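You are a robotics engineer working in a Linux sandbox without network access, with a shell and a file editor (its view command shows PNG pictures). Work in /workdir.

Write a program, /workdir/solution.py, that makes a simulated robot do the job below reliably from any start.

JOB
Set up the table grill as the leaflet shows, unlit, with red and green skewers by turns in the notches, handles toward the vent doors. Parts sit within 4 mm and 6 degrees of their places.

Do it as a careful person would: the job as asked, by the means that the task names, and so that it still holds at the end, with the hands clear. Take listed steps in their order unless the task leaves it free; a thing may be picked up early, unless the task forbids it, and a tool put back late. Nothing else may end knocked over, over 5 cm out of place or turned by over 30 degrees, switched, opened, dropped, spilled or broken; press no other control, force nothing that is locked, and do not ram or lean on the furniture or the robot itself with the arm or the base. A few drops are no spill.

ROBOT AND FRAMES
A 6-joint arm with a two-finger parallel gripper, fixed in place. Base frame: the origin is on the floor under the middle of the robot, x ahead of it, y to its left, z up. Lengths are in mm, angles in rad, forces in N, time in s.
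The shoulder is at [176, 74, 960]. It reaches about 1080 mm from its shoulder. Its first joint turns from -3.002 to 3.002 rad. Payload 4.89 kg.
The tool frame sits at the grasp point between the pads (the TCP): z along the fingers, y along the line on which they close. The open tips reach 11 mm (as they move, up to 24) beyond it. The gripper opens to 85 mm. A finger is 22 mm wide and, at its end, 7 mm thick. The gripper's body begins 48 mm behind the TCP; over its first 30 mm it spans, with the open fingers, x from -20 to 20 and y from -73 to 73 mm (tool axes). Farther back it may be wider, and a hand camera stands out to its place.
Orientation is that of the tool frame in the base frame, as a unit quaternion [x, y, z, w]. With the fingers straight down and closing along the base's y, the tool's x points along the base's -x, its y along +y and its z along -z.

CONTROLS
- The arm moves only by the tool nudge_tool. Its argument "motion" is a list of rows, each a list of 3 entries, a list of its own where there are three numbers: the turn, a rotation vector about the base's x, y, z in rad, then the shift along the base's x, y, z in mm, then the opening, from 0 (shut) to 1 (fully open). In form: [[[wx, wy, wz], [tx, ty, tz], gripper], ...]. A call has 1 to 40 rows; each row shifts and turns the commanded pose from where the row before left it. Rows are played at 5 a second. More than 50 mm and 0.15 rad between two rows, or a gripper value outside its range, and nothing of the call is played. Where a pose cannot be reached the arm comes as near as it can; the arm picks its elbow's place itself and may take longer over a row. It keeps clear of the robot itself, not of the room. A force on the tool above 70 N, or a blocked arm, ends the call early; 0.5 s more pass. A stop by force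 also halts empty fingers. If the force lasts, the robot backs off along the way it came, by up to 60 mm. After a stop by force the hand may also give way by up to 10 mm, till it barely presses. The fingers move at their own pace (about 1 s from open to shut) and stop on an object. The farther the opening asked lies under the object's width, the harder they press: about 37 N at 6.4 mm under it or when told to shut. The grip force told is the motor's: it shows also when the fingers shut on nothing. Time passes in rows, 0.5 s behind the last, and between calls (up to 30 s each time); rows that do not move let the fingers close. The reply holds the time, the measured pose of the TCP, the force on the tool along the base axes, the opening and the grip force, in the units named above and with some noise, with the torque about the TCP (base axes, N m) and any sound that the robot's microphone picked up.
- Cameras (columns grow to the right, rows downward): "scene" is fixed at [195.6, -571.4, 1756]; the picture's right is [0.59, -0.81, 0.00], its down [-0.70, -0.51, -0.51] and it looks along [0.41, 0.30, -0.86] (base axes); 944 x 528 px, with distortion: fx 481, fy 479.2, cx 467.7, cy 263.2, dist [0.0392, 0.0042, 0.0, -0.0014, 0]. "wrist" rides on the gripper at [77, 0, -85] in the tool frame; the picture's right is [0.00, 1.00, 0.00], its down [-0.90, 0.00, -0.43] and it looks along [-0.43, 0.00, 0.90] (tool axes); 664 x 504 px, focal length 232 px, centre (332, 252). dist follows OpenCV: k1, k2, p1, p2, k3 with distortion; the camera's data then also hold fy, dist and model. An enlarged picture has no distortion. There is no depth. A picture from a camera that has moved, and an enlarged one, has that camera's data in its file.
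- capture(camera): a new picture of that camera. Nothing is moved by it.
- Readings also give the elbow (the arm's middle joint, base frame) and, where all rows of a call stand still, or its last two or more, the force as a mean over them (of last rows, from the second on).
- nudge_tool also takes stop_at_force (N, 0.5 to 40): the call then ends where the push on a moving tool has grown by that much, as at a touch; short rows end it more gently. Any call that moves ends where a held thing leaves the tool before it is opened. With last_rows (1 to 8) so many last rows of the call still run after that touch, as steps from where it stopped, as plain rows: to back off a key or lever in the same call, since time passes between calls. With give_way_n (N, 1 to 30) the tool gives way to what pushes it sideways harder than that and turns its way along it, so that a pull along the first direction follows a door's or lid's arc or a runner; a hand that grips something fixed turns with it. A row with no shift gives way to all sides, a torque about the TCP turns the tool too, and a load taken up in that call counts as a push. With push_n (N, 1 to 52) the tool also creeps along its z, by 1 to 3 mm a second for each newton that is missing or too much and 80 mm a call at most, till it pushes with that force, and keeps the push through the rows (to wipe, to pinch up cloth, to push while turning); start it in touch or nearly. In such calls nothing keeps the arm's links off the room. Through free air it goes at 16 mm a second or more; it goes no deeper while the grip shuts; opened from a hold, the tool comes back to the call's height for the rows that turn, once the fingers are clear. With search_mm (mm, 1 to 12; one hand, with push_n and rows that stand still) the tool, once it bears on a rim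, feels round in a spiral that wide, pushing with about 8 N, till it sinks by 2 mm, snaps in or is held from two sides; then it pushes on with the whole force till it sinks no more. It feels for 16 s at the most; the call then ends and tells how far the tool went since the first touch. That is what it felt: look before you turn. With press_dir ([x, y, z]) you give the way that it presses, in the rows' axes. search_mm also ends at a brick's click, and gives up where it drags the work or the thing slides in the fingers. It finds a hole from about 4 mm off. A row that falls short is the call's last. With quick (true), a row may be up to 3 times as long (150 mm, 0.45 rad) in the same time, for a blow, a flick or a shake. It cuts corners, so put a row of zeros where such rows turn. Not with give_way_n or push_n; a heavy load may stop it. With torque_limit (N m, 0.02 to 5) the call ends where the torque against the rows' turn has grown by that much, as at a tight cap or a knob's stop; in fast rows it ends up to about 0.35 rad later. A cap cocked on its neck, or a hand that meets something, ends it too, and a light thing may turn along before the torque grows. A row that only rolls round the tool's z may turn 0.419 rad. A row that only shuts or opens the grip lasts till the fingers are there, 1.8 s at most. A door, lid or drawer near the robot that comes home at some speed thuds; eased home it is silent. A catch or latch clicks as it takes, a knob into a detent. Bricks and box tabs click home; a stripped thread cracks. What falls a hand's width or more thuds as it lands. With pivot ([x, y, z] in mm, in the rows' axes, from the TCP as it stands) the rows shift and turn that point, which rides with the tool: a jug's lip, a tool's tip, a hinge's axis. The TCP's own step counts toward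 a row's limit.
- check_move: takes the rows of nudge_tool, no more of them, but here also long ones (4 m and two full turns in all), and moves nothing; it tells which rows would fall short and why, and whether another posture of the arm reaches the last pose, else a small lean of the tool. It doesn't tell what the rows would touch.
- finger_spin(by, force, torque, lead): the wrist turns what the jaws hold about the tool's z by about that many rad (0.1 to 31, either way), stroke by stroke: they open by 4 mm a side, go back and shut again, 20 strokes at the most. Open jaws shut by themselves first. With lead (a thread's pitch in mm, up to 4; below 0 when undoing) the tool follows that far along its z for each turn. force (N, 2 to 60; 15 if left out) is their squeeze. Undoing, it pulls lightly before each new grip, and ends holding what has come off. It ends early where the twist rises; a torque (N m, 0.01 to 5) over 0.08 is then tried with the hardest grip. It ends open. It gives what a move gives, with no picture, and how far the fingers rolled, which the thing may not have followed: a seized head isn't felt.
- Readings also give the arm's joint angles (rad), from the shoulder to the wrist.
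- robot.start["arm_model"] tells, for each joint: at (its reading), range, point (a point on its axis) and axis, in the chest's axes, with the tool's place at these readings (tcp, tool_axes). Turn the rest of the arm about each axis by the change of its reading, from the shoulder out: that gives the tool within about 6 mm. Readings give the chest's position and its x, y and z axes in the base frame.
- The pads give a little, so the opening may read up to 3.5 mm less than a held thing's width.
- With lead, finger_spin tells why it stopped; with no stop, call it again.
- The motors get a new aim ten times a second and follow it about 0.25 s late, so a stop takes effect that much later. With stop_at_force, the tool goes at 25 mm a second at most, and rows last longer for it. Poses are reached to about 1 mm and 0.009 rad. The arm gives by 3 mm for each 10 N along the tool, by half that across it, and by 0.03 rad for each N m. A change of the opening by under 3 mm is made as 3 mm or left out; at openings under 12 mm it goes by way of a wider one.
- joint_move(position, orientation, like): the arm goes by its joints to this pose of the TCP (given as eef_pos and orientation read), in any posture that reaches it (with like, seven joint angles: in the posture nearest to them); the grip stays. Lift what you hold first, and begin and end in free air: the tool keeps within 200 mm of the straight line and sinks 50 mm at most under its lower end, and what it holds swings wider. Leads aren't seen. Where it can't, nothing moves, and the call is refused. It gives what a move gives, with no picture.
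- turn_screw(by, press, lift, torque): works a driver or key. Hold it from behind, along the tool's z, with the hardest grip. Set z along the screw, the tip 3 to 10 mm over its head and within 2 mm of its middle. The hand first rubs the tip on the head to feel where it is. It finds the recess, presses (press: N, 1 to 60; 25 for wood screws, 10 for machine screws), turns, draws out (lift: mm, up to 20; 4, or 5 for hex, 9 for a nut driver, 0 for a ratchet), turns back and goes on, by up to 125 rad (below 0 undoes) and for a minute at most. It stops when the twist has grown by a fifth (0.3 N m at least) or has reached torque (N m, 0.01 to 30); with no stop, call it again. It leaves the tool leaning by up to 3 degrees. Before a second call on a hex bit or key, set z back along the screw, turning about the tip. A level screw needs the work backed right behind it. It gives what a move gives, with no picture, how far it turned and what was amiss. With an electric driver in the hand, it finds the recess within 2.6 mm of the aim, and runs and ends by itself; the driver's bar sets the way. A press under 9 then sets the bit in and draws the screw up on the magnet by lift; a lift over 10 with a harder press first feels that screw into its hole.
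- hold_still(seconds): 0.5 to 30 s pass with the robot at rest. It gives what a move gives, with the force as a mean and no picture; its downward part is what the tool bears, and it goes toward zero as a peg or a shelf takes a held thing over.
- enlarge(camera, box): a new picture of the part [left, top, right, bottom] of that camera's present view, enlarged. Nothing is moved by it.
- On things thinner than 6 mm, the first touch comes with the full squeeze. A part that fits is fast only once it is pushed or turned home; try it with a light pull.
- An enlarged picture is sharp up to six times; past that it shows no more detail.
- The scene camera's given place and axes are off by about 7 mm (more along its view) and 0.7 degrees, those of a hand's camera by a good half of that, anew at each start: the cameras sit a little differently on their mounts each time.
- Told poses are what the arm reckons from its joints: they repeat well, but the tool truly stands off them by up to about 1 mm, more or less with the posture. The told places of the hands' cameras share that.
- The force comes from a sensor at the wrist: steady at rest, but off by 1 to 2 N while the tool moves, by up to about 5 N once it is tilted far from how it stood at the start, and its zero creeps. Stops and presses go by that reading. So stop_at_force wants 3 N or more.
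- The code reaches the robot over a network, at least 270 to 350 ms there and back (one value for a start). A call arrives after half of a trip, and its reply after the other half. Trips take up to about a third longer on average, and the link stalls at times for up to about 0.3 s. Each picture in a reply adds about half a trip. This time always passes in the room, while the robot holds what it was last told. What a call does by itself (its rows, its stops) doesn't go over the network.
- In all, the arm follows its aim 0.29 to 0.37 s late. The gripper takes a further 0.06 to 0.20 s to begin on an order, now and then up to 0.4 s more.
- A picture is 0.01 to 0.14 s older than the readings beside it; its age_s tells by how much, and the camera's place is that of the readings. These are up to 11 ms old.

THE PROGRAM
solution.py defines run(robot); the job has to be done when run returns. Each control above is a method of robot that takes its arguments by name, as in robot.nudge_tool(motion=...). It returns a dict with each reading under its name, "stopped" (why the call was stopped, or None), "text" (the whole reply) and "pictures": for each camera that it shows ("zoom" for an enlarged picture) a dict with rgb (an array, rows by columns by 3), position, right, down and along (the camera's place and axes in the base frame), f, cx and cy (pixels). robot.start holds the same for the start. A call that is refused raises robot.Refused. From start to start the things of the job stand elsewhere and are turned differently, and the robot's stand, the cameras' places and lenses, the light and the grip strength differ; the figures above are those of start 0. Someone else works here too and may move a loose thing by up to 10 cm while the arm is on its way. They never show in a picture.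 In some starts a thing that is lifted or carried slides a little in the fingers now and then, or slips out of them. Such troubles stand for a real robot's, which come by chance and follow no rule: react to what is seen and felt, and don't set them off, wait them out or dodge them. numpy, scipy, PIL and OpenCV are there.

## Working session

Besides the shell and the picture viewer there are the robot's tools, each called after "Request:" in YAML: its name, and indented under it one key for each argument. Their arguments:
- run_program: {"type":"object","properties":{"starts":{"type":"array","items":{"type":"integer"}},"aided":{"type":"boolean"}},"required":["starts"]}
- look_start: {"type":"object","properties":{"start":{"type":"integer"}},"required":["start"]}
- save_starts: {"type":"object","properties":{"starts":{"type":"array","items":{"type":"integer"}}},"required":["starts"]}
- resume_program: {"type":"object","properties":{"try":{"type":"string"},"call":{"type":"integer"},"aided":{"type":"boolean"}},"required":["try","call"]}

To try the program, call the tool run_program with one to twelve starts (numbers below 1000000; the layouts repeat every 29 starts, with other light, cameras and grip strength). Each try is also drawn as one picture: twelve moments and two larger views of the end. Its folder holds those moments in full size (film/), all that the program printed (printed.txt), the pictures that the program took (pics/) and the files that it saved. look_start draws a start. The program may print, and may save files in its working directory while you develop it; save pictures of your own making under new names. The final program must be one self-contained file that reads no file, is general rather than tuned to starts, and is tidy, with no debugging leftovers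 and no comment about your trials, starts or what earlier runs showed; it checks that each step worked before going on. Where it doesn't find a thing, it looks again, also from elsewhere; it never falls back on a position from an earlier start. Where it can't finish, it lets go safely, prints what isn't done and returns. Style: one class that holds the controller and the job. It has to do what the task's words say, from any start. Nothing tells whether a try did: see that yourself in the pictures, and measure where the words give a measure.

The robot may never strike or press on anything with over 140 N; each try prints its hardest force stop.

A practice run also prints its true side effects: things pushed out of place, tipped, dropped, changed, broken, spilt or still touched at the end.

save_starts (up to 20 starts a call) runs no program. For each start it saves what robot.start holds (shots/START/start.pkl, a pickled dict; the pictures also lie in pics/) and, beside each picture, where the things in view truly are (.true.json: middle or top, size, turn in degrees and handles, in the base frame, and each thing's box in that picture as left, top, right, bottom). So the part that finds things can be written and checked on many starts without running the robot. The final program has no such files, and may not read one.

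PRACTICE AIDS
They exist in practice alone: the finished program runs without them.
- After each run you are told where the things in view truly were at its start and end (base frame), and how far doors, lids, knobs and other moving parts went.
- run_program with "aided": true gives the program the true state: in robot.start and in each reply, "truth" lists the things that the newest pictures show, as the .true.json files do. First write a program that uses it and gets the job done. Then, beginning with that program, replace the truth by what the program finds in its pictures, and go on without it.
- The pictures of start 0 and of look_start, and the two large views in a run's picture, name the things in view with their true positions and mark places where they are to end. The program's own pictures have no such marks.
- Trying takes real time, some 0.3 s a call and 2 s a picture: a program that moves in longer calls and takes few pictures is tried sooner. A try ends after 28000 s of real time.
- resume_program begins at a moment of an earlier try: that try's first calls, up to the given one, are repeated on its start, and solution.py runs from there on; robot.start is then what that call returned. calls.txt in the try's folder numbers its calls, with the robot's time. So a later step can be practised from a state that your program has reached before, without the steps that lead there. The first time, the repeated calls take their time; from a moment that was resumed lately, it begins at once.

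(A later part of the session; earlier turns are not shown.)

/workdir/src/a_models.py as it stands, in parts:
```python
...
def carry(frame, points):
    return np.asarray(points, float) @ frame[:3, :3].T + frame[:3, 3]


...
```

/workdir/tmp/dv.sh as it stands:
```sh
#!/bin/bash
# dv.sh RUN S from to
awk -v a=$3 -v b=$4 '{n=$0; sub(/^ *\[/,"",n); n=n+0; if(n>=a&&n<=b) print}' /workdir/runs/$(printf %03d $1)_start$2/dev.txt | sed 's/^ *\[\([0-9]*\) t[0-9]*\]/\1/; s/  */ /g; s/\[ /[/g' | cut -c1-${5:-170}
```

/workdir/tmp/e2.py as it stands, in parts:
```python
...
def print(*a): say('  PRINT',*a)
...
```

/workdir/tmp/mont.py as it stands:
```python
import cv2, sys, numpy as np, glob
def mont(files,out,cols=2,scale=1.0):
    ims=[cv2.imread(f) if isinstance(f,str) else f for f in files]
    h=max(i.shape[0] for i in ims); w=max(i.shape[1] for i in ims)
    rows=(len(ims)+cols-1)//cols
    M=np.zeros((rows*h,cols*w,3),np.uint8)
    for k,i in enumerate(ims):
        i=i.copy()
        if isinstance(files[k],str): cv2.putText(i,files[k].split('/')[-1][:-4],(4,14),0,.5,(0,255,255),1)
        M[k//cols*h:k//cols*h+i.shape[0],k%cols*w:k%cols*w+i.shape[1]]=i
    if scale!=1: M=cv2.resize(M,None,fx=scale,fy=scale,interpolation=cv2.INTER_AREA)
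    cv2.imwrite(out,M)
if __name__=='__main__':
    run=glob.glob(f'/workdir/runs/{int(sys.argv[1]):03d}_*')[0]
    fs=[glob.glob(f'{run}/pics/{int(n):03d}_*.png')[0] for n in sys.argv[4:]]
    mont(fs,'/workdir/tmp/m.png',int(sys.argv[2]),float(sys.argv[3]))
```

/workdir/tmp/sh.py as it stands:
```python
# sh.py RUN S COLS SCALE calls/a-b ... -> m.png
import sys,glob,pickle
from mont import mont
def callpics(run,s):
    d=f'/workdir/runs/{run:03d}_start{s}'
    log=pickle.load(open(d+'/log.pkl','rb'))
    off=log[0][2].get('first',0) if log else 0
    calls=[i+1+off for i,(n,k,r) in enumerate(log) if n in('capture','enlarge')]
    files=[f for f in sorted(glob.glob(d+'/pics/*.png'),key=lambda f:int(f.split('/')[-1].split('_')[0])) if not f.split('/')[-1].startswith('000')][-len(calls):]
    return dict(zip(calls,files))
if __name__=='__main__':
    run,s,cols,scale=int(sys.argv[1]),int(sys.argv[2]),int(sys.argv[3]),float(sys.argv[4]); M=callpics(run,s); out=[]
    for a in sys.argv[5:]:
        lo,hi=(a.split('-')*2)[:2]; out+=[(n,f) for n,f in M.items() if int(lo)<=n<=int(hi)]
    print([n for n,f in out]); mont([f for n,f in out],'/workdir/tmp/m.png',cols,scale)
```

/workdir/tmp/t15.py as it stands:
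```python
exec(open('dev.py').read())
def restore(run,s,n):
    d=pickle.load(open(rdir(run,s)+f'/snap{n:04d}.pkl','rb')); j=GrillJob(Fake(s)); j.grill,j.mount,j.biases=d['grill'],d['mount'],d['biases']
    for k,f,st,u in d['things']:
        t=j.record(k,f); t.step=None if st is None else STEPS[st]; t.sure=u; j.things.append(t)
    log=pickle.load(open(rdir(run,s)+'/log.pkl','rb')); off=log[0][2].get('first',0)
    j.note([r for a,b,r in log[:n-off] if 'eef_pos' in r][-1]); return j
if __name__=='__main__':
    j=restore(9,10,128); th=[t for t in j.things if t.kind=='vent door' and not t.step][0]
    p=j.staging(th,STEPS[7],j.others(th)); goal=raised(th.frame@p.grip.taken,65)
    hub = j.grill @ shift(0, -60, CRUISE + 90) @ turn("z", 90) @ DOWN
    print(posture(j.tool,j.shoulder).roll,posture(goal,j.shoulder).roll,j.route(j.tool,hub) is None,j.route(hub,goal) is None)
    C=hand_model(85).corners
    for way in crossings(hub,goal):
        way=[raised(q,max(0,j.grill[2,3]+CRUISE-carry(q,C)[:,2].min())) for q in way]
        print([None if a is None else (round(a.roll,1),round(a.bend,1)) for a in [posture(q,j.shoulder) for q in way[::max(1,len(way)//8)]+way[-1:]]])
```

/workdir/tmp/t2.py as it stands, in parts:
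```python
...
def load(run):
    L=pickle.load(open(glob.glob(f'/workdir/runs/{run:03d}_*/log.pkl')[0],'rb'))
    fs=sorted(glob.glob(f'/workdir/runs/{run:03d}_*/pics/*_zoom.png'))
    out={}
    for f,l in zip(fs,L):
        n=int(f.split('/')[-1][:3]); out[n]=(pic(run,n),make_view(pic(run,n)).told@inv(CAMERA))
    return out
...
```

View /workdir/runs/022_start75/film.png

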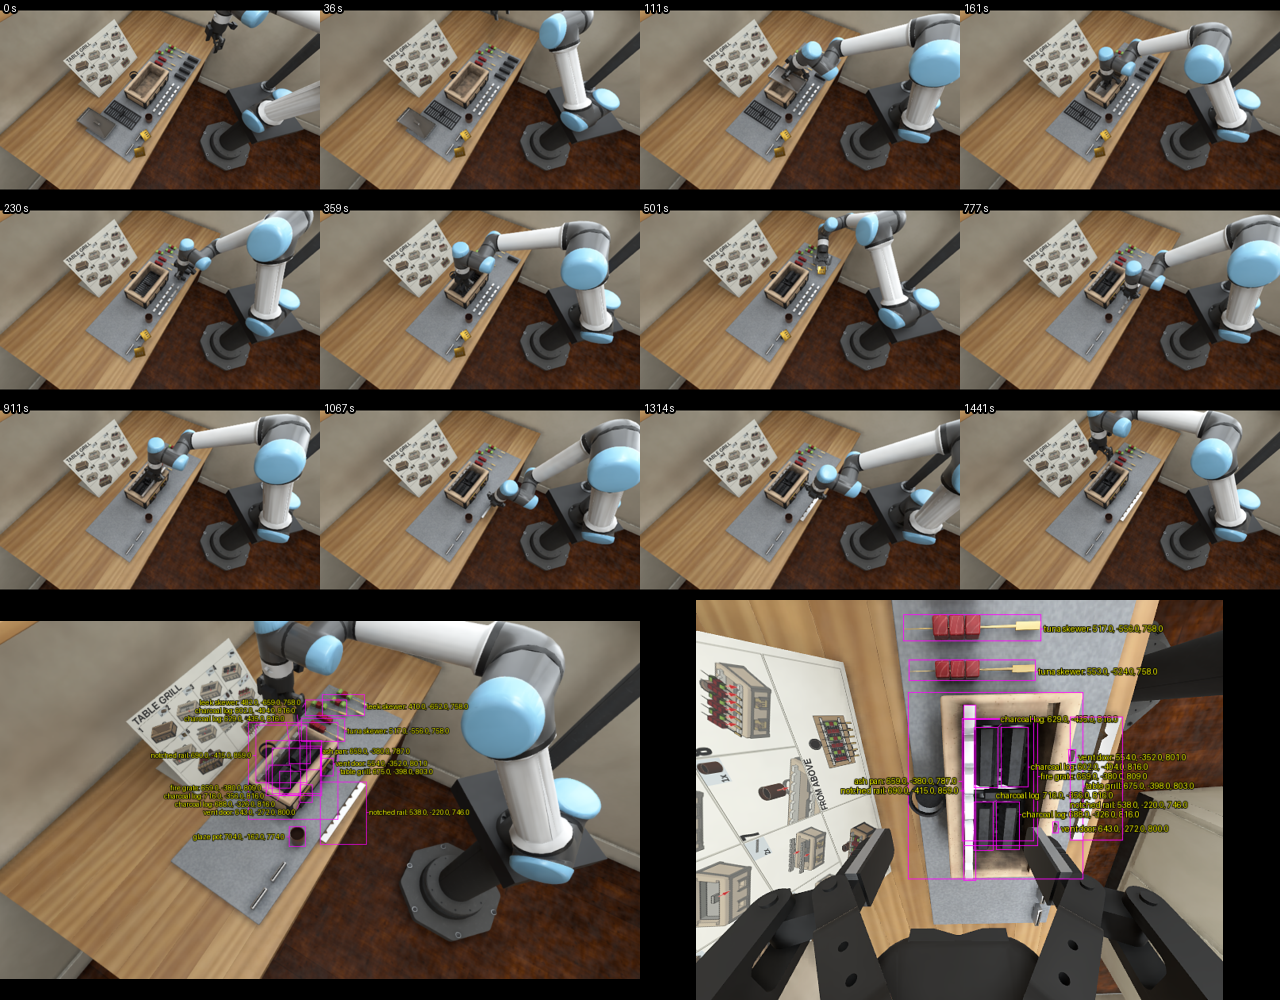

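```bash
cd /workdir/tmp && python3 sh.py 22 75 4 0.55 366-386 330-331 && grep -n "rail" ../src/a_models.py && python3 - <<'E'
import pickle
L=pickle.load(open('/workdir/runs/022_start75/log.pkl','rb'))
for i in (343,364,376,387,453,461,527,535,672):
    print(i,[(t['centre'],t['size'],t['yaw'],t['tilt'],t['foot_top_z']) for t in L[i-1][2].get('truth') or [] if 'rail' in t['name']])
E
```

```text
[366, 368, 370, 378, 380, 330]
274:def rail_model():
334:          "fire grate": grate_model(), "ash pan": pan_model(), "rail": rail_model(),
456:    "rail": pinches(12, [(x, 0, 16) for x in (0, -38, 38)], (0, 180), LEANS[:5], (4.5, 2.5), ROLLS),
504:        *[stage("rail", shift(0, y, 100), 10, True) for y in (46.5, -46.5)],
343 [([547.0, -255.0, 759.0], [248.0, 12.0, 22.0], -138.0, 0, [748.0, 770.0]), ([690.0, -415.0, 859.0], [248.0, 12.0, 22.0], -138.0, 0, [848.0, 870.0])]
364 [([525.0, -231.0, 751.0], [248.0, 12.0, 22.0], -139.0, 180, [740.0, 762.0]), ([690.0, -415.0, 859.0], [248.0, 12.0, 22.0], -138.0, 0, [848.0, 870.0])]
376 [([526.0, -232.0, 776.0], [248.0, 12.0, 22.0], -139.0, 176, [764.0, 787.0]), ([690.0, -415.0, 859.0], [248.0, 12.0, 22.0], -138.0, 0, [848.0, 870.0])]
387 [([629.0, -344.0, 864.0], [248.0, 12.0, 22.0], -138.0, 178, [848.0, 879.0]), ([690.0, -415.0, 859.0], [248.0, 12.0, 22.0], -138.0, 0, [848.0, 870.0])]
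453 [([524.0, -236.0, 751.0], [248.0, 12.0, 22.0], -138.0, 180, [740.0, 762.0]), ([690.0, -415.0, 859.0], [248.0, 12.0, 22.0], -138.0, 0, [848.0, 870.0])]
461 [([525.0, -238.0, 775.0], [248.0, 12.0, 22.0], -138.0, 173, [764.0, 787.0]), ([690.0, -415.0, 859.0], [248.0, 12.0, 22.0], -138.0, 0, [848.0, 870.0])]
527 [([535.0, -234.0, 751.0], [248.0, 12.0, 22.0], -138.0, 180, [740.0, 762.0]), ([690.0, -415.0, 859.0], [248.0, 12.0, 22.0], -138.0, 0, [848.0, 870.0])]
535 [([534.0, -234.0, 776.0], [248.0, 12.0, 22.0], -138.0, 180, [765.0, 787.0]), ([690.0, -415.0, 859.0], [248.0, 12.0, 22.0], -138.0, 0, [848.0, 870.0])]
672 [([538.0, -220.0, 746.0], [248.0, 12.0, 22.0], -138.0, 90, [740.0, 752.0]), ([690.0, -415.0, 859.0], [248.0, 12.0, 22.0], -138.0, 0, [848.0, 870.0])]
```

View /workdir/tmp/m.png

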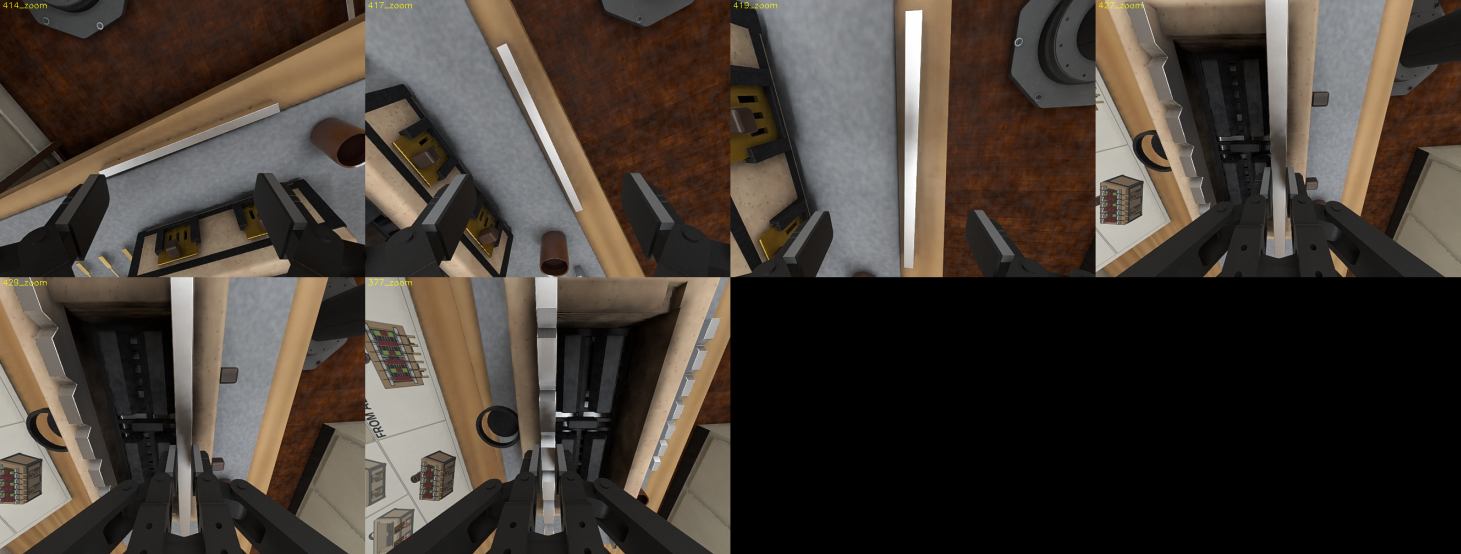

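```bash
cd /workdir && bash tmp/dv.sh 22 76 60 240 165 | grep -v "^[0-9]* grill\|approach" | awk '{k=$0; sub(/^[0-9]+/,"",k); if(k!=p)print; p=k}' | head -60; echo; bash tmp/dv.sh 22 76 350 372 165
```

```text
61 lower False 87.2 went [0.2 1.6 -84.5] F [-0.9, 0.2, 1.6] thing [0.09 0.71 28.97 -0.4 -0.2 -0.3 ]
66 seated ash pan 1 True 0.75 [0.62 0.6 0.22 0.03 -0.03 -0.21]
66 INSTALL fire grate [0. 0.]
66 plan c2.0 w12 lean 0/0 roll -1.3/-0.0 in 7.1 out 5.0@22 lift 0 at [-239.81 24.49 -0. ]
73 SETBACK the fingers didn't get the fire grate
73 INSTALL fire grate [0. 0.]
82 locate [-305.48 15.02 -0. 0. 0. -92.09] 0.82
82 plan c2.8 w12 lean 10/10 roll 1.9/-0.0 in 8.0 out 5.0@22 lift 0 at [-305.48 15.02 -0. ]
90 picked width 12.1 cmd 0.0 N 19.6
92 regard 0.67 slide [-6.96 -0.3 -0.85 -0.09 -0.17 0.04]
95 regard 0.63 slide [0.03 -0.12 -0.01 -0.08 -0.04 -0.01]
103 lower True 65.1 went [0.6 -0.1 -9.6] F [-1.4, 0.9, -5.8] thing [-0.15 0.48 103.36 0.11 -0.24 0.25]
104 lower True 55.5 went [-0. 0.7 -25.7] F [-1.3, 1.4, 0.6] thing [-0.18 1.25 77.67 0.22 -0.22 -0.01]
106 regard 0.36 slide [-2.1 0.11 6.61 -0.21 -5.14 -0.01]
109 regard 0.38 slide [-1.74 0.06 5.85 -0.03 0.45 -0.02]
112 regard 0.36 slide [0.48 0.03 -0.28 0.04 -0.76 -0.01]
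120 lower True 64.9 went [-0.3 -0.2 -45.5] F [-1.5, 0.9, -3.6] thing [-0.09 -0.41 67.66 0.12 -0.29 0.13]
121 lower True 19.4 went [0.1 -0.2 -2.3] F [-2.3, 1.7, -1.5] thing [0.01 -0.62 65.36 0.12 -0.3 0.02]
123 regard 0.42 slide [-1.23 -0.01 0.26 -0.09 11.66 -0.03]
126 regard 0.41 slide [-1.2 -0.01 0.6 0.03 2.98 -0. ]
129 regard 0.4 slide [-0.67 0.04 0.53 -0. 1.82 -0. ]
137 lower True 64.8 went [0.1 0. -35. ] F [-0.9, 0.8, -5.2] thing [0.13 1.42 77.66 -0.12 -0.01 0.04]
138 lower True 29.8 went [-0.4 0.5 -13.4] F [-0.6, 0.6, -2.6] thing [-0.3 2.08 64.3 0.09 0.08 -0.11]
140 regard 0.37 slide [-6.96 0.17 -0.63 -0.14 -15.38 0.08]
143 regard 0.37 slide [4.82 0.01 3.35 -0.07 -0.85 -0.04]
146 regard 0.39 slide [-6.91 -0.01 -4.43 0.21 -8.63 0.12]
154 lower True 65.3 went [0.1 0. -40.9] F [-0.8, 1.7, -3.6] thing [0.36 0.62 72.4 -0.05 0.15 -0.15]
155 lower True 24.4 went [0.1 -0.4 -0.1] F [-1.4, 2.4, -2.9] thing [0.48 0.18 72.28 -0.16 0.1 -0.14]
157 regard 0.32 slide [0.1 -0.13 8.15 0.45 8.35 0.01]
160 regard 0.34 slide [1.06 0.02 0.96 0.16 -2.24 0.06]
163 regard 0.38 slide [-0.21 -0.01 0.98 0.15 -0.14 0.05]
169 lower True 65.1 went [-0.1 -0.4 -52.5] F [-0.5, 1.1, -3.2] thing [-0.73 -2.35 60.73 0.12 -0.01 0.39]
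170 lower True 12.6 went [-0.2 -0.5 -0.4] F [-0.3, 1.5, -3.4] thing [-0.92 -2.86 60.33 0.12 -0.01 0.39]
171 SETBACK the fire grate doesn't go in
171 INSTALL fire grate [0. 0.]
173 regard 0.34 slide [6.39 -0.13 4.05 0.65 1.46 0.01]
175 lower True 25 went [-0.1 0.2 -17.7] F [-0.3, -0.6, -4.1] thing [-305.9 15.08 7.98 -0.03 0.05 -92.04]
187 locate [-346.91 16.41 -0. 0. 0. -92.02] 0.79
187 plan c3.2 w12 lean 20/20 roll -1.2/-0.0 in 6.3 out 5.0@22 lift 0 at [-346.91 16.41 -0. ]
195 picked width 12.1 cmd 0.0 N 18.8
197 regard 0.74 slide [0.2 -0.29 0.6 0.02 -0.04 0.01]
199 regard 0.75 slide [0.07 -0.13 -0.18 -0.04 0.04 -0.06]
206 lower True 64.7 went [-0.8 -0.5 -62.5] F [0.9, 0.3, -2.0] thing [-0.38 -0.65 50.39 -0.1 -0.06 -179.74]
211 seated fire grate 1 False 0.6 [-0.16 -8.82 -0.07 -0.01 -0.01 0.07]
211 INSTALL fire grate [0. 0.]
215 locate [0.01 -8.22 50.12 -0.5 0.27 0.41] 0.64
215 seated fire grate 2 True 0.65 [0.07 -0.34 -0.05 -0.05 0.23 0.35]
215 INSTALL log [-58. 20.3]
215 plan c6.6 w31 lean 0/0 roll -0.3/-1.5 in 6.2 out 2.0@32 lift 11 at [200.18 -135.13 13.4 ]
223 picked width 30.7 cmd 0.0 N 23.7
225 regard 0.6 slide [0.36 -0.4 0.39 -0.05 0.19 -0.27]
231 lower False 47.1 went [-0.1 -0. -47. ] F [-0.1, 0.2, -0.2] thing [-59.09 20.92 79.61 0.28 0.04 -0.3 ]
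 [233] stopped: stopped in row 2: the held thing left the tool; the commanded pose is now the measured one [-0.4, 0.1, 0.1] [-0.02, -0.05, 0.0]
238 seated log 1 True 0.58 [-0.37 0.38 -0.02 -0.01 0. -0.7 ]
238 INSTALL log [58. 20.3]
238 plan c6.6 w31 lean 0/0 roll -0.4/1.5 in 6.2 out 2.0@32 lift 11 at [264.12 -135.14 13.4 ]

350 grill 0.79 [-0.17 -0.08 0.45 0.06]
352 regard 0.76 slide [0.19 -0.04 -0.17 -0.02 -0.13 0.06]
353 grill 0.83 [-0.14 -0.04 0.41 0.06]
360 lower True 40.8 went [-0. 0.1 -37.6] F [1.6, -1.7, 1.7] thing [-60.12 -80.04 27.16 1.06 -0.03 -0.29]
365 seated vent door 1 False 0.73 [0.15 4.43 1.24 6.52 0. -0.09]
365 INSTALL vent door [-60. -80.2]
369 locate [-59.94 -79.66 27.68 3.42 0.09 -0.11] 0.44
369 seated vent door 2 True 0.44 [0.17 0.9 1.38 2.37 0.07 -0.12]
369 INSTALL vent door [60. -80.2]
369 plan c5.0 w56 lean 47/65 roll -0.7/0.4 in 1.8 out 5.0@66 lift 0 at [-380.2 -181.88 1.5 ]
371 approach 0.53 [0. 0. 0. 0. 0. 0.]
```

```bash
cd /workdir && sed -n 150,507p src/a_models.py
```

```text
def oblong(x0, x1, y0, y1, z, step=5.0):
    return loop([(x0, y0, z), (x1, y0, z), (x1, y1, z), (x0, y1, z)], step)


def cage(x0, x1, y0, y1, z0, z1, step=5.0):
    posts = [line((x, y, z0), (x, y, z1), step) for x in (x0, x1) for y in (y0, y1)]
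    return np.vstack([oblong(x0, x1, y0, y1, z0, step), oblong(x0, x1, y0, y1, z1, step), *posts])


def hoop(frame, radius, count=32):
    a = np.arange(count) * 2 * np.pi / count
    outward, along = np.c_[np.cos(a), np.sin(a), 0 * a], np.c_[-np.sin(a), np.cos(a), 0 * a]
    return np.c_[carry(frame, radius * outward), along @ frame[:3, :3].T, 0 * a]


def patch(colour, xs, ys, zs):
    return [(colour, point) for point in itertools.product(xs, ys, zs)]


def model(edges, bodies, spots=(), rests=(np.eye(4),), twins=(np.eye(4),), span=360, axle=None, skin_step=5.0):
    """rests: the ways it lies on a top; twins: turns that leave it as it is; span: its distinct yaws;
    axle: the axis of a thing that looks much the same from all round."""
    corners = np.vstack(bodies)
    middle = (corners.min(0) + corners.max(0)) / 2
    return Record(edges=np.vstack(edges), bodies=bodies, solid=solid(bodies), skin=skin(bodies, skin_step),
                  corners=corners, middle=middle, half=corners.max(0) - middle,
                  radius=norm(corners - middle, axis=1).max(),
                  colours=[c for c, _ in spots], spots=np.array([p for _, p in spots], float).reshape(-1, 3),
                  rests=rests, twins=twins, span=span, axle=axle)


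HALF_TURN = (np.eye(4), turn("z", 180))
RIM = 110.0
MAT_THICKNESS = 8.0
NOTCHES = (-95, -57, -19, 19, 57, 95)


def grill_model():
    """Origin under the middle of the body, x along it, the vent doors toward -y."""
    edges = [hoop(shift(0, 107.4, 85.7), 27.9), hoop(shift(0, 107.4, 85.7), 24.0)]
    bodies = [block(-135, 135, -77, 77, 0, 28), carry(shift(0, 107.4), drum(22, 61, 65.7))]
    for k in range(12):
        bodies.append(carry(shift(0, 107.4) @ turn("z", 30 * k), block(24.2, 27.5, -7, 7, 78, 85.7)))
    for s in SIDES:
        edges += [line((-110, s * 53.9, RIM), (110, s * 53.9, RIM), 7),
                  line((s * 110.3, -40, RIM), (s * 110.3, 40, RIM), 5)]
        bodies += [block(-135, 135, s * 54, s * 77, 0, RIM), block(s * 124.4, s * 135, -77, 77, 0, RIM),
                   block(s * 110.3, s * 135, -40, 40, 0, RIM), block(s * 110.3, s * 135, -77, 77, 0, 100),
                   block(s * 60 - 32.7, s * 60 + 32.7, -86.4, -76, 22, 26)]
        for z in (91.8, 81.9, 21.8):
            edges += [line((-118, s * 77.6, z), (118, s * 77.6, z), 12),
                      line((s * 135.7, -60, z), (s * 135.7, 60, z), 12)]
        for t in SIDES:
            lip, inner, outer = (s * 60 + t * x for x in (21.0, 29.0, 32.7))
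            edges += [line((s * 119.9, t * 77.6, 25), (s * 119.9, t * 77.6, 80), 8),
                      line((s * 135.7, t * 62.2, 25), (s * 135.7, t * 62.2, 80), 8),
                      oblong(s * 110.3, s * 124.2, t * 40, t * 53, RIM, 4)[3:],
                      line((outer, -86.4, 61.7), (outer, -78, 61.7), 3),
                      line((inner, -82.6, 61.7), (inner, -78, 61.7), 3),
                      line((lip, -82.6, 61.7), (inner, -82.6, 61.7), 3),
                      line((outer, -86.4, 25), (outer, -86.4, 60), 7),
                      line((lip, -86.4, 30), (lip, -86.4, 60), 7)]
            bodies += [block(inner, outer, -86.4, -76, 22, 61.7), block(lip, outer, -86.4, -82.6, 22, 61.7)]
    return model(edges, bodies, skin_step=20)


def rim_model():
    """The grill as it looks from afar."""
    edges = [oblong(-134.6, 134.6, -76.8, 76.8, 108, 10), oblong(-110.3, 110.3, -54, 54, RIM, 10),
             hoop(shift(0, 107.4, 85.7), 27.9, 16)]
    spots = patch("cream", range(-120, 121, 40), (-66, 66), [RIM]) + patch("cream", (-123, 123), (-25, 25), [RIM])
    return model(edges, [block(-134, 134, -76, 76, 0, 107)], spots + patch("dark", (-8, 8), (107, 118), [66]),
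                 skin_step=40)


def pan_model():
    bodies = [block(-109, 109, -52, 52, 0, 2), block(-20, 20, -6, 6, 2, 20)]
    for s in SIDES:
        bodies += [block(-109, 109, s * 50.5, s * 52, 0, 22), block(s * 107.5, s * 109, -52, 52, 0, 22)]
    edges = [oblong(-108.3, 108.3, -51.5, 51.5, 21.8), oblong(-19.6, 19.6, -5.6, 5.6, 19.7, 6)]
    return model(edges, bodies, twins=HALF_TURN, span=180, skin_step=7)


def grate_model():
    edges = [cage(-108.8, 108.8, -51.8, 51.8, 0, 4.7, 8), oblong(-5.7, 5.7, -19.8, 19.8, 22.5, 7)]
    for k, s, t in itertools.product(range(-6, 7), SIDES, SIDES):
        edges.append(line((k * 14.57 + s * 3.1, t * 6, 4.7), (k * 14.57 + s * 3.1, t * 42, 4.7), 18))
    spots = patch("dark", range(-90, 91, 45), (-48, 0, 48), [5]) + patch("dark", (-105, 105), (-25, 25), [5])
    return model(edges, [block(-109, 109, -52, 52, 0, 5), block(-6, 6, -20, 20, 5, 23)], spots,
                 twins=HALF_TURN, span=180, skin_step=7)


def log_model():
    body = drum(15.5, -40, 40, 6)[:, [2, 0, 1]]
    edges = [loop(body[:6]), loop(body[6:])] + [line(a, b) for a, b in zip(body[:6], body[6:])]
    spots = patch("dark", (-33, -11, 11, 33), (-11, 11), [7.8]) + patch("dark", (-33, 0, 33), [0], [13.4])
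    twins = [half @ turn("x", 60 * k) for half in HALF_TURN for k in range(6)]
    return model(edges, [body], spots, [shift(z=13.4)], twins, 180, axle=0)


def grounded(bodies, frame):
    """The pose in which some bodies, turned like this, rest on the origin."""
    corners = carry(frame, np.vstack(bodies))
    return shift(*-(corners.min(0) + corners.max(0))[:2] / 2, -corners[:, 2].min()) @ frame


DOOR = [block(-28, 28, -1.5, 1.5, 0, 54), block(-8, 8, -21.5, -1.5, 39.7, 52)]
ON_KNOB, ON_BACK = (grounded(DOOR, turn("x", degrees)) for degrees in (62, -90))


def door_model():
    """Origin in the middle of the plate's lower edge, the knob toward -y."""
    edges = [cage(-27.9, 27.9, -1.3, 1.3, 0.1, 53.8, 4), cage(-7.4, 7.4, -21, -1.5, 40, 51.8, 5)]
    for x, y in itertools.product((-12, 0, 12), (-1.5, 1.5)):
        edges.append(loop([(x - 2.4, y, 11), (x + 2.4, y, 11), (x + 2.4, y, 27.8), (x - 2.4, y, 27.8)], 5))
    spots = patch("brass", (-21, 21), (-1.5, 1.5), (6, 20, 34, 48)) + patch("brass", (-8, 8), [1.5], (35, 47))
    spots += patch("knob", (-4, 4), [-21.5], (43, 49)) + patch("knob", (-4, 4), (-9, -17), [52])
    leaning = [turn("x", degrees) for degrees in (52, 73, 90, 103, -68)]
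    leaning += [turn("y", side * degrees) @ turn("x", 90) for side in SIDES for degrees in (30, 48)]
    return model(edges, DOOR, spots, [ON_KNOB, ON_BACK, np.eye(4), *(grounded(DOOR, lean) for lean in leaning)],
                 skin_step=4)


def rail_model():
    ends = [-124] + [x + s * 6.7 for x in NOTCHES for s in SIDES] + [124]
    edges = [oblong(a, b, -6, 6, 22, 4) for a, b in zip(ends[::2], ends[1::2])]
    edges += [oblong(-124, 124, -6, 6, 0, 16)] + [line((x, y, 0), (x, y, 22)) for x in (-124, 124) for y in (-6, 6)]
    edges += [line((x, y, 13), (x + s * 6.7, y, 22)) for x in NOTCHES for s in SIDES for y in (-6, 6)]
    bodies = [block(-124, 124, -6, 6, 0, 13)] + [block(a, b, -6, 6, 0, 22) for a, b in zip(ends[::2], ends[1::2])]
    return model(edges, bodies, twins=HALF_TURN, span=180)


def pot_model():
    edges = [hoop(shift(z=52), 20.2), hoop(shift(z=51.5), 22.4, 16), hoop(shift(z=2.5), 22.1, 24),
             rod((0, 0, 4), (0, 0, 50), 22.5, 4)]
    spots = [("brown", p) for p in drum(21.3, 52, 52, 8)[:8]] + [("brown", p) for p in drum(22.5, 22, 40, 8)]
    return model(edges, [drum(22.8, 0, 52)], spots, [np.eye(4), shift(0, 6, -2) @ turn("x", 16)],
                 [turn("z", a) for a in range(0, 360, 15)], axle=2)


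def skewer_model(colour):
    """Origin in the middle of the food, the tip toward +y."""
    edges = [oblong(-4.35, 4.35, -113.6, -81.3, 0.7, 3), rod((0, -80, 0), (0, -33, 0), 1.4),
             rod((0, 34, 0), (0, 60, 0), 0.7)]
    bodies = [block(-4.35, 4.35, -113.6, -81.3, -1.2, 1.2), block(-0.7, 0.7, -82, 71, -0.7, 0.7)]
    spots = patch("wood", [0], (-108, -98, -88), [1.2])
    for y, tint in ((-21.6, colour), (0, "red"), (21.6, colour)):
        if tint == "red":
            edges.append(cage(-10.2, 10.2, y - 10.2, y + 10.2, -9.3, 9.3))
            bodies.append(block(-10.3, 10.3, y - 10.3, y + 10.3, -9.6, 9.6))
        else:
            edges += [hoop(shift(x, y) @ turn("y", 90), 9.6, 12) for x in (-10.7, 10.7)]
            edges.append(rod((-10, y, 0), (10, y, 0), 9.8))
            bodies.append(carry(shift(y=y) @ turn("y", 90), drum(9.8, -10.8, 10.8, 8)))
        spots += patch(tint, (-5, 5), (y - 4, y + 4), [9.6])
    return model(edges, bodies, spots, [shift(z=10)], (np.eye(4), turn("y", 180)), axle=1)


def mat_model():
    """The heat board with its two slotted stands for the doors."""
    edges, bodies = [oblong(-440, 440, -165, 165, -1, 30)], [block(-440, 440, -165, 165, -MAT_THICKNESS, 0)]
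    for x in (-385, -295):
        edges.append(oblong(x - 32.5, x + 32.5, -131.2, -120.8, 22, 8))
        bodies += [block(x - 33, x + 33, -126 + s * 2, -126 + s * 5.5, 0, 22) for s in SIDES]
    spots = patch("grey", range(-425, 426, 85), (-155, 155), [0]) + patch("wood", (-455, 455), (-100, 0, 100), [-8])
    shape = model(edges, bodies, spots, skin_step=200)
    shape.skin = skin(bodies[1:], 6)
    return shape


def leaflet_model():
    """Origin in the middle of the sheet's lower edge."""
    sheet = turn("x", -38)
    corners = carry(sheet, [(-210, 0, 297), (-210, 0, 0), (210, 0, 0), (210, 0, 297)])
    edges = [line(corners[1], corners[2], 10)] + [line(carry(sheet, (x, 0, 0)), carry(sheet, (x, 0, 70)))
                                                  for x in (-210, 210)]
    spots = [("white", p) for p in carry(sheet, [(x, 0, 16) for x in range(-190, 191, 38)])]
    spots += patch("wood", range(-190, 191, 76), [-12], [0])
    return model(edges, [np.vstack([corners, [(-210, 200, 0), (210, 200, 0)]])], spots,
                 [shift(z=-MAT_THICKNESS)], skin_step=200)


MODELS = {"grill": grill_model(), "rim": rim_model(), "mat": mat_model(), "leaflet": leaflet_model(),
          "fire grate": grate_model(), "ash pan": pan_model(), "rail": rail_model(),
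          "green skewer": skewer_model("green"), "red skewer": skewer_model("red"),
          "log": log_model(), "vent door": door_model(), "glaze pot": pot_model()}


# ---------------------------------------------------------------- the hand

FULL_OPENING = 85.0
CAMERA = shift(77, 0, -85) @ turn("y", -25.5) @ turn("z", 90)


def tip_reach(width):
    """How far the finger tips stand beyond the TCP at this opening."""
    return np.sqrt(57.5 ** 2 - (width / 2 - 5.5) ** 2) - 33.0


def link(a, b, radius, half_depth):
    """A finger link between two pivots (y, z) of the tool frame."""
    ends = drum(radius, -half_depth, half_depth, 8)[:, [2, 0, 1]]
    return np.vstack([ends + (0, *a), ends + (0, *b)])


@functools.lru_cache(maxsize=None)
def hand_model(width):
    y, tip = width / 2, tip_reach(width)
    swing = 0.8 * (1 - width / FULL_OPENING)
    knuckle = (30.6 + 31.7 * np.cos(swing - 0.12), -83.5 + 31.7 * np.sin(swing - 0.12))
    elbow, root = (y + 24.3, tip - 50.5), (y + 7.5, tip - 44.5)
    finger = [np.vstack([block(-11, 11, y, y + 6.7, tip - 37.5, tip - 3), block(-8, 8, y, y + 6.7, tip - 3, tip)]),
              np.vstack([block(-7.5, 7.5, y, y + 11.5, tip - 6, tip - 7),
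                         block(-7.5, 7.5, y, y + 13.5, tip - 12, tip - 43)]),
              link(root, elbow, 6.3, 13.5), link(elbow, knuckle, 6.3, 13.5), link(root, (13.2, -77.5), 6.5, 19.5)]
    fingers = [body * (1, s, 1) for body in finger for s in SIDES]
    palm = [np.vstack([block(-19, 19, -22, 22, -48, -49), block(-19, 19, -42, 42, -75, -100)]),
            drum(39, -200, -100), block(-56, -33, -22, 22, -122, -82), block(38, 76, -6, 6, -126, -100),
            carry(CAMERA, block(-16, 16, -16, 16, -29, 1))]
    points = np.vstack([skin(fingers[:4], 4), skin(fingers[4:], 7), skin(palm, 12)])
    middle = (points.min(0) + points.max(0)) / 2
    return Record(bodies=fingers + palm[:1], cover=solid(fingers + palm[:1]), solid=solid(fingers + palm),
                  skin=points, corners=np.vstack(fingers + palm), middle=middle, half=points.max(0) - middle)


# ---------------------------------------------------------------- the arm

UPPER_ARM, FOREARM, SIDESTEP, WRIST_LINK, HAND_LENGTH, WRIST_RADIUS = 425.0, 392.0, 134.0, 100.0, 242.0, 62.0


def posture(tool, shoulder):
    """The elbow's bend, the wrist's roll and the wrist joints' places at a pose; None if it is out of reach."""
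    x, y, z = tool[:3, :3].T
    wrist = tool[:3, 3] - HAND_LENGTH * z - shoulder
    radius = np.hypot(*wrist[:2])
    if radius < 2 * SIDESTEP:
        return None
    pan = np.arctan2(wrist[1], wrist[0]) - np.arcsin(SIDESTEP / radius)
    ahead, aside = np.array([np.cos(pan), np.sin(pan), 0]), np.array([-np.sin(pan), np.cos(pan), 0])
    axis = ahead * z[2] - UP * (ahead @ z)
    axis /= max(np.sqrt(axis @ axis), 1e-9)
    joint = wrist + WRIST_LINK * axis
    cosine = ((joint @ ahead) ** 2 + joint[2] ** 2 - UPPER_ARM ** 2 - FOREARM ** 2) / (2 * UPPER_ARM * FOREARM)
    bend, roll = np.arccos(min(max(cosine, -1), 1)), np.arctan2(-axis @ y, axis @ x)
    if not 0.28 < bend < 2.68 or abs(roll) > 2.88 or abs(aside @ z) > 0.85 or abs(pan) > 2.9:
        return None
    return Record(bend=bend, roll=roll, joints=shoulder + np.array([wrist, joint, joint - SIDESTEP * aside]))


def crossings(start, goal):
    """Ways between two poses on which a level thing stays level, the shorter turn first."""
    x, y, z, w = Rotation.from_matrix(goal[:3, :3] @ start[:3, :3].T).as_quat()
    yaw = (np.degrees(2 * np.arctan2(z, w)) + 180) % 360 - 180
    tilt, step = spin(start, turn("z", -yaw) @ goal), goal[:3, 3] - start[:3, 3]
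    for timing, degrees in itertools.product((1, 3, 1 / 3), (yaw, yaw - np.copysign(360, yaw))):
        count = int(max(norm(step) / 40, (abs(degrees) + np.degrees(norm(tilt))) / 7.5) * max(timing, 1 / timing)) + 2
        shares = [(t ** max(1, 1 / timing), t ** max(1, timing)) for t in np.linspace(0, 1, count)]
        yield [pose((turn("z", degrees * turned) @ twist(np.r_[0, 0, 0, tilt * turned]) @ start)[:3, :3],
                    start[:3, 3] + moved * step) for moved, turned in shares]


def raised(frame, height):
    return shift(z=height) @ frame


# ---------------------------------------------------------------- grips and seats

def pinches(width, centres, yaws=(0, 180), leans=(0,), reaches=(5,), rolls=(0,), best_lean=0, cost=0.0, gentle=False,
            feel=0.0, axes=np.eye(4)):
    """Tool poses in a part's frame, the tips so far past a centre, and up to feel deeper if nothing is in the way.
    A rolled grip turns the part as it shuts."""
    grips = []
    for (rank, centre), yaw, lean, reach, roll in itertools.product(enumerate(centres), yaws, leans, reaches, rolls):
        frame = axes @ shift(*centre) @ turn("z", yaw) @ turn("y", lean)
        hand = DOWN @ shift(z=reach - tip_reach(width))
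        price = cost + 0.3 * rank + 0.03 * abs(lean - best_lean) + 0.15 * (reaches[0] - reach) + 0.1 * abs(roll)
        grips.append(Record(taken=frame @ turn("x", roll) @ hand, held=frame @ hand, width=width, gentle=gentle,
                            feel=feel, cost=price))
    return grips


def knob_grips(leans):
    return [grip for s in SIDES for grip in pinches(16, [(0, -15.5, 46)], [s * 90], [-s * lean for lean in leans],
                                                    (6, 4, 2), best_lean=-s * 32)]


def edge_grips(width, axes):
    """Grips across a door's plate, from its back."""
    return [grip for s, (reaches, extras) in itertools.product(SIDES, (((8, 5.5), {}), ((3,), {"cost": 1.5, "feel": 3})))
            for grip in pinches(width, [(0, 0, z) for z in (42, 32, 37, 47, 24, 14)], [s * 90],
                                [s * lean for lean in (15, 25, 35, 45, 60, 75, 90, 110)], reaches, best_lean=s * 30,
                                axes=axes, **extras)]


LEANS = (0, -10, 10, -20, 20, -30, 30, -40, 40)
ROLLS = (0, -8, 8, -14, 14, -20, 20)
SKEWER_GRIPS = pinches(9, [(0, -95, 0), (0, -102, 0)], (90, -90), (*LEANS, -50, 50), (5, 3.5), gentle=True)
GRIPS = {
    "ash pan": (pinches(12, [(0, 0, 12)], (0, 180), LEANS, (6.5, 4.5, 2.5))
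                + pinches(40, [(0, 0, 12)], (90, -90), LEANS, (6.5, 4.5, 2.5), cost=1.0)),
    "fire grate": (pinches(12, [(0, 0, 15)], (90, -90), LEANS, (6.5, 4.5, 2.5))
                   + pinches(40, [(0, 0, 15)], (0, 180), LEANS, (6.5, 4.5, 2.5), cost=1.0)),
    "log": (pinches(31, [(0, 0, 0), (-12, 0, 0), (12, 0, 0)], (0, 180), LEANS[:7], (8.5,))
            + pinches(80, [(0, 0, 0)], (90, -90), LEANS, cost=2.0)),
    "vent door": knob_grips((12, 20, 28, 35, 42, 50, 58)),
    "rail": pinches(12, [(x, 0, 16) for x in (0, -38, 38)], (0, 180), LEANS[:5], (4.5, 2.5), ROLLS),
    "glaze pot": pinches(46, [(0, 0, 40)], range(0, 360, 30), LEANS[:5], (14, 8)),
    "red skewer": SKEWER_GRIPS, "green skewer": SKEWER_GRIPS}
SQUARE_KNOB_GRIPS = knob_grips((75, 90))
QUARTERS = [shift(z=27) @ turn("y", degrees) @ shift(z=-27) for degrees in (0, 90, 180, 270)]
EDGE_GRIPS = [edge_grips(width, axes) for width, axes in zip((56, 54, 56, 54), QUARTERS)]
LOG_NIPS = [grip for roll in (0, -7, 7, -14, 14, -21, 21) for width, above in ((24, 6), (21, 9)) for grip in pinches(
    width, [(0, 0, 0)], reaches=(-above,), cost=0.05 * abs(roll) + 0.2 * above, axes=turn("x", roll))]


PUSHER = 4


def sweeps(skewer):
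    """Paths of the narrow fingers that swing a skewer's handle round, each with the skewer's pose after it."""
    for side, degrees, yaw, lean in itertools.product(SIDES, (25, 35, 45), (0, 180), LEANS[:5]):
        beside = shift(-side * 20, -97, -5.5) @ turn("z", yaw) @ turn("y", lean) @ DOWN @ shift(z=-tip_reach(PUSHER))
        path = [skewer.frame @ turn("z", side * a) @ beside for a in np.linspace(0, degrees + 3, 6)]
        yield Record(path=path, landed=skewer.frame @ turn("z", side * degrees), cost=0.02 * (abs(lean) + degrees))


def pushes(thing, ground):
    """Straight paths of the narrow fingers that push a thing along a top, each with its pose after it."""
    shape = thing.shape
    x, y, _ = carry(thing.frame, shape.middle)
    floor = carry(thing.frame, shape.corners)[:, 2].min()
    for z, course, yaw in itertools.product({floor, max(floor, ground)}, range(0, 360, 20), (0, 90, 180, 270)):
        way = turn("z", course)[:3, 0]
        tools = [shift(*(x, y, z + 4) - back * way) @ turn("z", course + yaw) @ DOWN @ shift(z=-tip_reach(PUSHER))
                 for back in np.arange(shape.radius + 24, 0, -3)]
        free = list(itertools.takewhile(
            lambda tool: distance(hand_model(PUSHER), shape, inv(thing.frame) @ tool, 5) > 4, tools))
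        for length in (16, 26) if 0 < len(free) < len(tools) else ():
            path = [shift(*a * way) @ free[-1] for a in np.linspace(0, length + 5, 6)]
            yield Record(path=path, landed=shift(*length * way) @ thing.frame, cost=0.02 * length + (yaw % 180 == 0))


def stage(kind, seat, mouth, tight=False, standoff=0.0, lifts=(0,), margins=(5, 3, 2)):
    """A part's seat in the grill. Its fit begins so far above it, it comes down at a standoff in y,
    and it may be let go at one of the lifts, the fingers opening by one of the margins."""
    return Record(kind=kind, seat=seat, mouth=mouth, tight=tight, standoff=standoff, lifts=lifts, margins=margins)


BASE = [stage("ash pan", shift(z=28), 82, True, lifts=(0, 2.5, 5)),
        stage("fire grate", shift(z=50), 60, True, lifts=(0, 2.5, 5))]
FUEL = [stage("log", shift(x, y, 68.5), 55, lifts=(11,), margins=(0.6,))
        for y in (20.3, -20.3) for x in (-58, 58)]
TRIM = [*[stage("vent door", shift(x, -80.2, 25.5) @ turn("x", 1), 36.5, True, -10) for x in (-60, 60)],
        *[stage("rail", shift(0, y, 100), 10, True) for y in (46.5, -46.5)],
        stage("glaze pot", shift(0, 107.4, 65.7), 20, True, 6),
        *[stage(("red skewer", "green skewer")[k % 2], shift(x, 0, 115), 14) for k, x in enumerate(NOTCHES)]]
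STEPS = BASE + FUEL + TRIM
```

```bash
cd /workdir/tmp && cat t26.py | head -24; python3 - <<'E'
exec(open('dev.py').read())
L=pickle.load(open('/workdir/runs/022_start76/log.pkl','rb'))
G,_=pickle.load(open('/workdir/runs/022_start76/cal.pkl','rb'))
for i in (82,90,92,95,103,104,106,120,121,137,206,211,215):
    print(i,[(carry(inv(G),np.array(t['centre'])).round(1).tolist(),t['yaw'],t['tilt']) for t in L[i-1][2].get('truth') or [] if 'grate' in t['name']])
E
python3 sh.py 22 76 3 0.7 92 95 106 197 211 215
```

```text
exec(open('t15.py').read().split("if __name__")[0])
import glob
def last(run,s,k=-1): return restore(run,s,int(sorted(glob.glob(rdir(run,s)+'/snap*'))[k][-8:-4]))
if __name__=='__main__':
  for s in (42,44,38,34):
    j=last(20,s); print('==',s,[ (t.kind[:4],six(inv(j.grill)@t.frame)[[0,1,5]].round().tolist()) for t in j.things if t.kind in('mat','rail','glaze pot','vent door') and not t.step])
    for th in [t for t in j.things if t.kind=='vent door' and not t.step]:
        oth=j.others(th); F=th.frame
        print(' door',six(inv(j.grill)@F),[p and round(p.cost,1) for p in j.staging(th,STEPS[7],oth)],bool(j.seating(th,STEPS[7],oth)))
        rows=[]
        for g in EDGE_GRIPS[0]:
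            tool=F@g.taken; st=j.strain(tool,80)
            if st==np.inf: continue
            w=j.leeway(tool,g.width,oth,(10,7,4.5,3),(0,12,30,60))
            if w.room<=0: continue
            hand=hand_model(round(w.opening)); own=[round(j.gap(hand,raised(tool,h),[th]),1) for h in (0,10,20,35)]
            rows.append((round(min(w.room,j.room(tool,g.width,oth)+1,1.6*min(own)),1),round(slant(-tool[:3,2])),round(g.cost,1),round(w.room,1),w.opening,round(j.room(tool,g.width,oth),1),min(own)))
        print('  ',len(rows),sorted(rows)[::-1][:5])
82 [([-305.5, 13.8, 10.2], -50.0, 0)]
90 [([-305.5, 13.8, 35.2], -50.0, 0)]
92 [([-0.5, -1.2, 134.2], 42.0, 1)]
95 [([-0.9, -9.0, 127.2], 42.0, 0)]
103 [([-0.2, -8.3, 114.2], 43.0, 13)]
104 [([-0.2, -8.3, 88.2], 43.0, 36)]
106 [([-0.2, -9.7, 126.2], 43.0, 36)]
120 [([-0.1, -11.1, 91.2], 43.0, 41)]
121 [([-0.1, -11.1, 89.2], 43.0, 37)]
137 [([0.6, -10.4, 102.2], 43.0, 27)]
206 [([-0.5, -1.2, 60.2], -137.0, 0)]
211 [([-0.5, -1.2, 60.2], -137.0, 0)]
215 [([-0.5, -1.2, 60.2], -137.0, 0)]
[92, 95, 106, 197, 211, 215]
```

View /workdir/tmp/m.png

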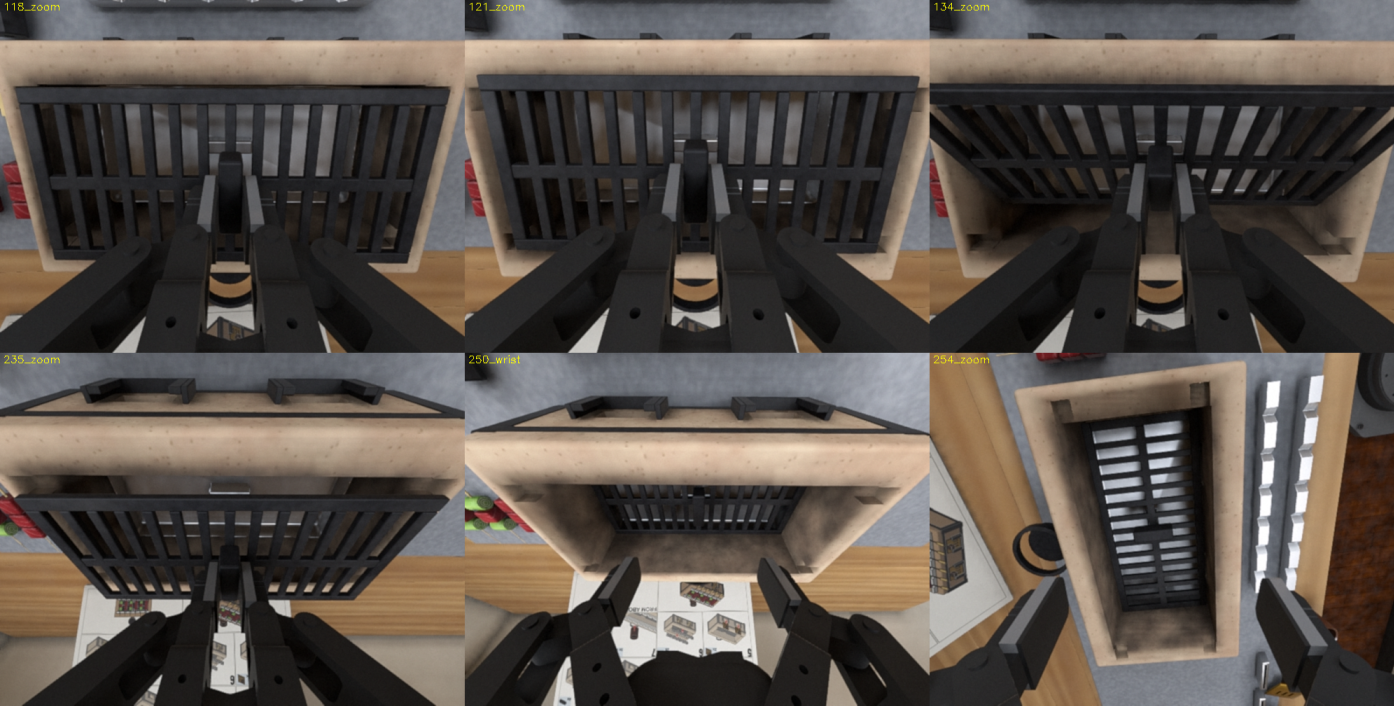

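```bash
cd /workdir/tmp && cat dev.py | head -60; grep -n "def cpic" -A12 *.py | head -30
```

```text
import sys, glob, json, pickle, time
exec(open('/workdir/src/a_models.py').read()); exec(open('/workdir/src/b_vision.py').read())
from mont import mont
np.set_printoptions(suppress=True,precision=2,linewidth=170)
def pic(run,n):
    f=glob.glob(f'/workdir/runs/{run:03d}_*/pics/{n:03d}_*.png')[0]
    c=json.load(open(f[:-4]+'.json')); c['rgb']=cv2.imread(f)[...,::-1]; return c
def overlay(view,items,covers=()):
    im=(255*(view.rgb[...,::-1]/255)**.7).astype(np.uint8).copy()
    for it in items:
        shape,frame=it[:2]; col=it[2] if len(it)>2 else (0,255,0)
        pts,_,ok=outline(shape.edges,frame,view.camera[:3,3]); pts=pts[ok]
        for u in project(view,pts[in_sight(view,pts,[(shape.solid,frame,.6),*covers])]):
            cv2.circle(im,tuple((u*16).astype(int)),14,col,-1,cv2.LINE_AA,4)
    return im
def true_grill(s):
    g=json.load(open(f'/workdir/shots/{s}/pics/000_scene.true.json'))['things'][0]
    return shift(*g['centre'][:2],748)@turn('z',g['yaw'])@shift(0,-25,0)
def six(T): return np.r_[T[:3,3],np.degrees(spin(np.eye(4),T))].round(2)
def rdir(run,s): return f'/workdir/runs/{run:03d}_start{s}'
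def pics(run,s):
    out={}
    for f in sorted(glob.glob(rdir(run,s)+'/pics/*.png')):
        n=int(f.split('/')[-1][:3])
        if n==0 or 'scene' in f: continue
        c=json.load(open(f[:-4]+'.json')); c['rgb']=cv2.imread(f)[...,::-1]; out[n]=c
    return out
def sheet(run,s,ns,cols=3,scale=1.0,out='/workdir/tmp/m.png'):
    mont([glob.glob(rdir(run,s)+f'/pics/{n:03d}_*.png')[0] for n in ns],out,cols,scale)
exec(open('/workdir/src/c_job.py').read())
class Fake:
    def __init__(s,n): s.start=pickle.load(open(f'/workdir/shots/{n%29}/start.pkl','rb'))
def job(run,s):
    j=GrillJob(Fake(s)); j.grill,j.mount=pickle.load(open(rdir(run,s)+'/cal.pkl','rb')); j.things=[j.record('grill',j.grill)]; return j
NAMES={'charcoal log':'log','notched rail':'rail','tuna skewer':'red skewer','leek skewer':'green skewer'}
def truths(run,s):
    out=[]
    for name,kw,r in pickle.load(open(rdir(run,s)+'/log.pkl','rb')):
        for t in r.get('truth') or []:
            if not any(t['centre']==u['centre'] for u in out): out.append(t)
    return out
def versus(thing,T):
    c=carry(thing.frame,thing.shape.middle)
    ts=[t for t in T if NAMES.get(t['name'],t['name'])==thing.kind]
    if not ts: return None
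    t=min(ts,key=lambda t:norm(c-t['centre'])); return c-t['centre'],slant(thing.frame[:3,2])-t['tilt']%(90 if thing.kind=='log' else 999)
from sh import callpics
def cpic(run,s,n):
    f=callpics(run,s)[n]; c=json.load(open(f[:-4]+'.json')); c['rgb']=cv2.imread(f)[...,::-1]; return c
dev.py:48:def cpic(run,s,n):
dev.py-49-    f=callpics(run,s)[n]; c=json.load(open(f[:-4]+'.json')); c['rgb']=cv2.imread(f)[...,::-1]; return c
```

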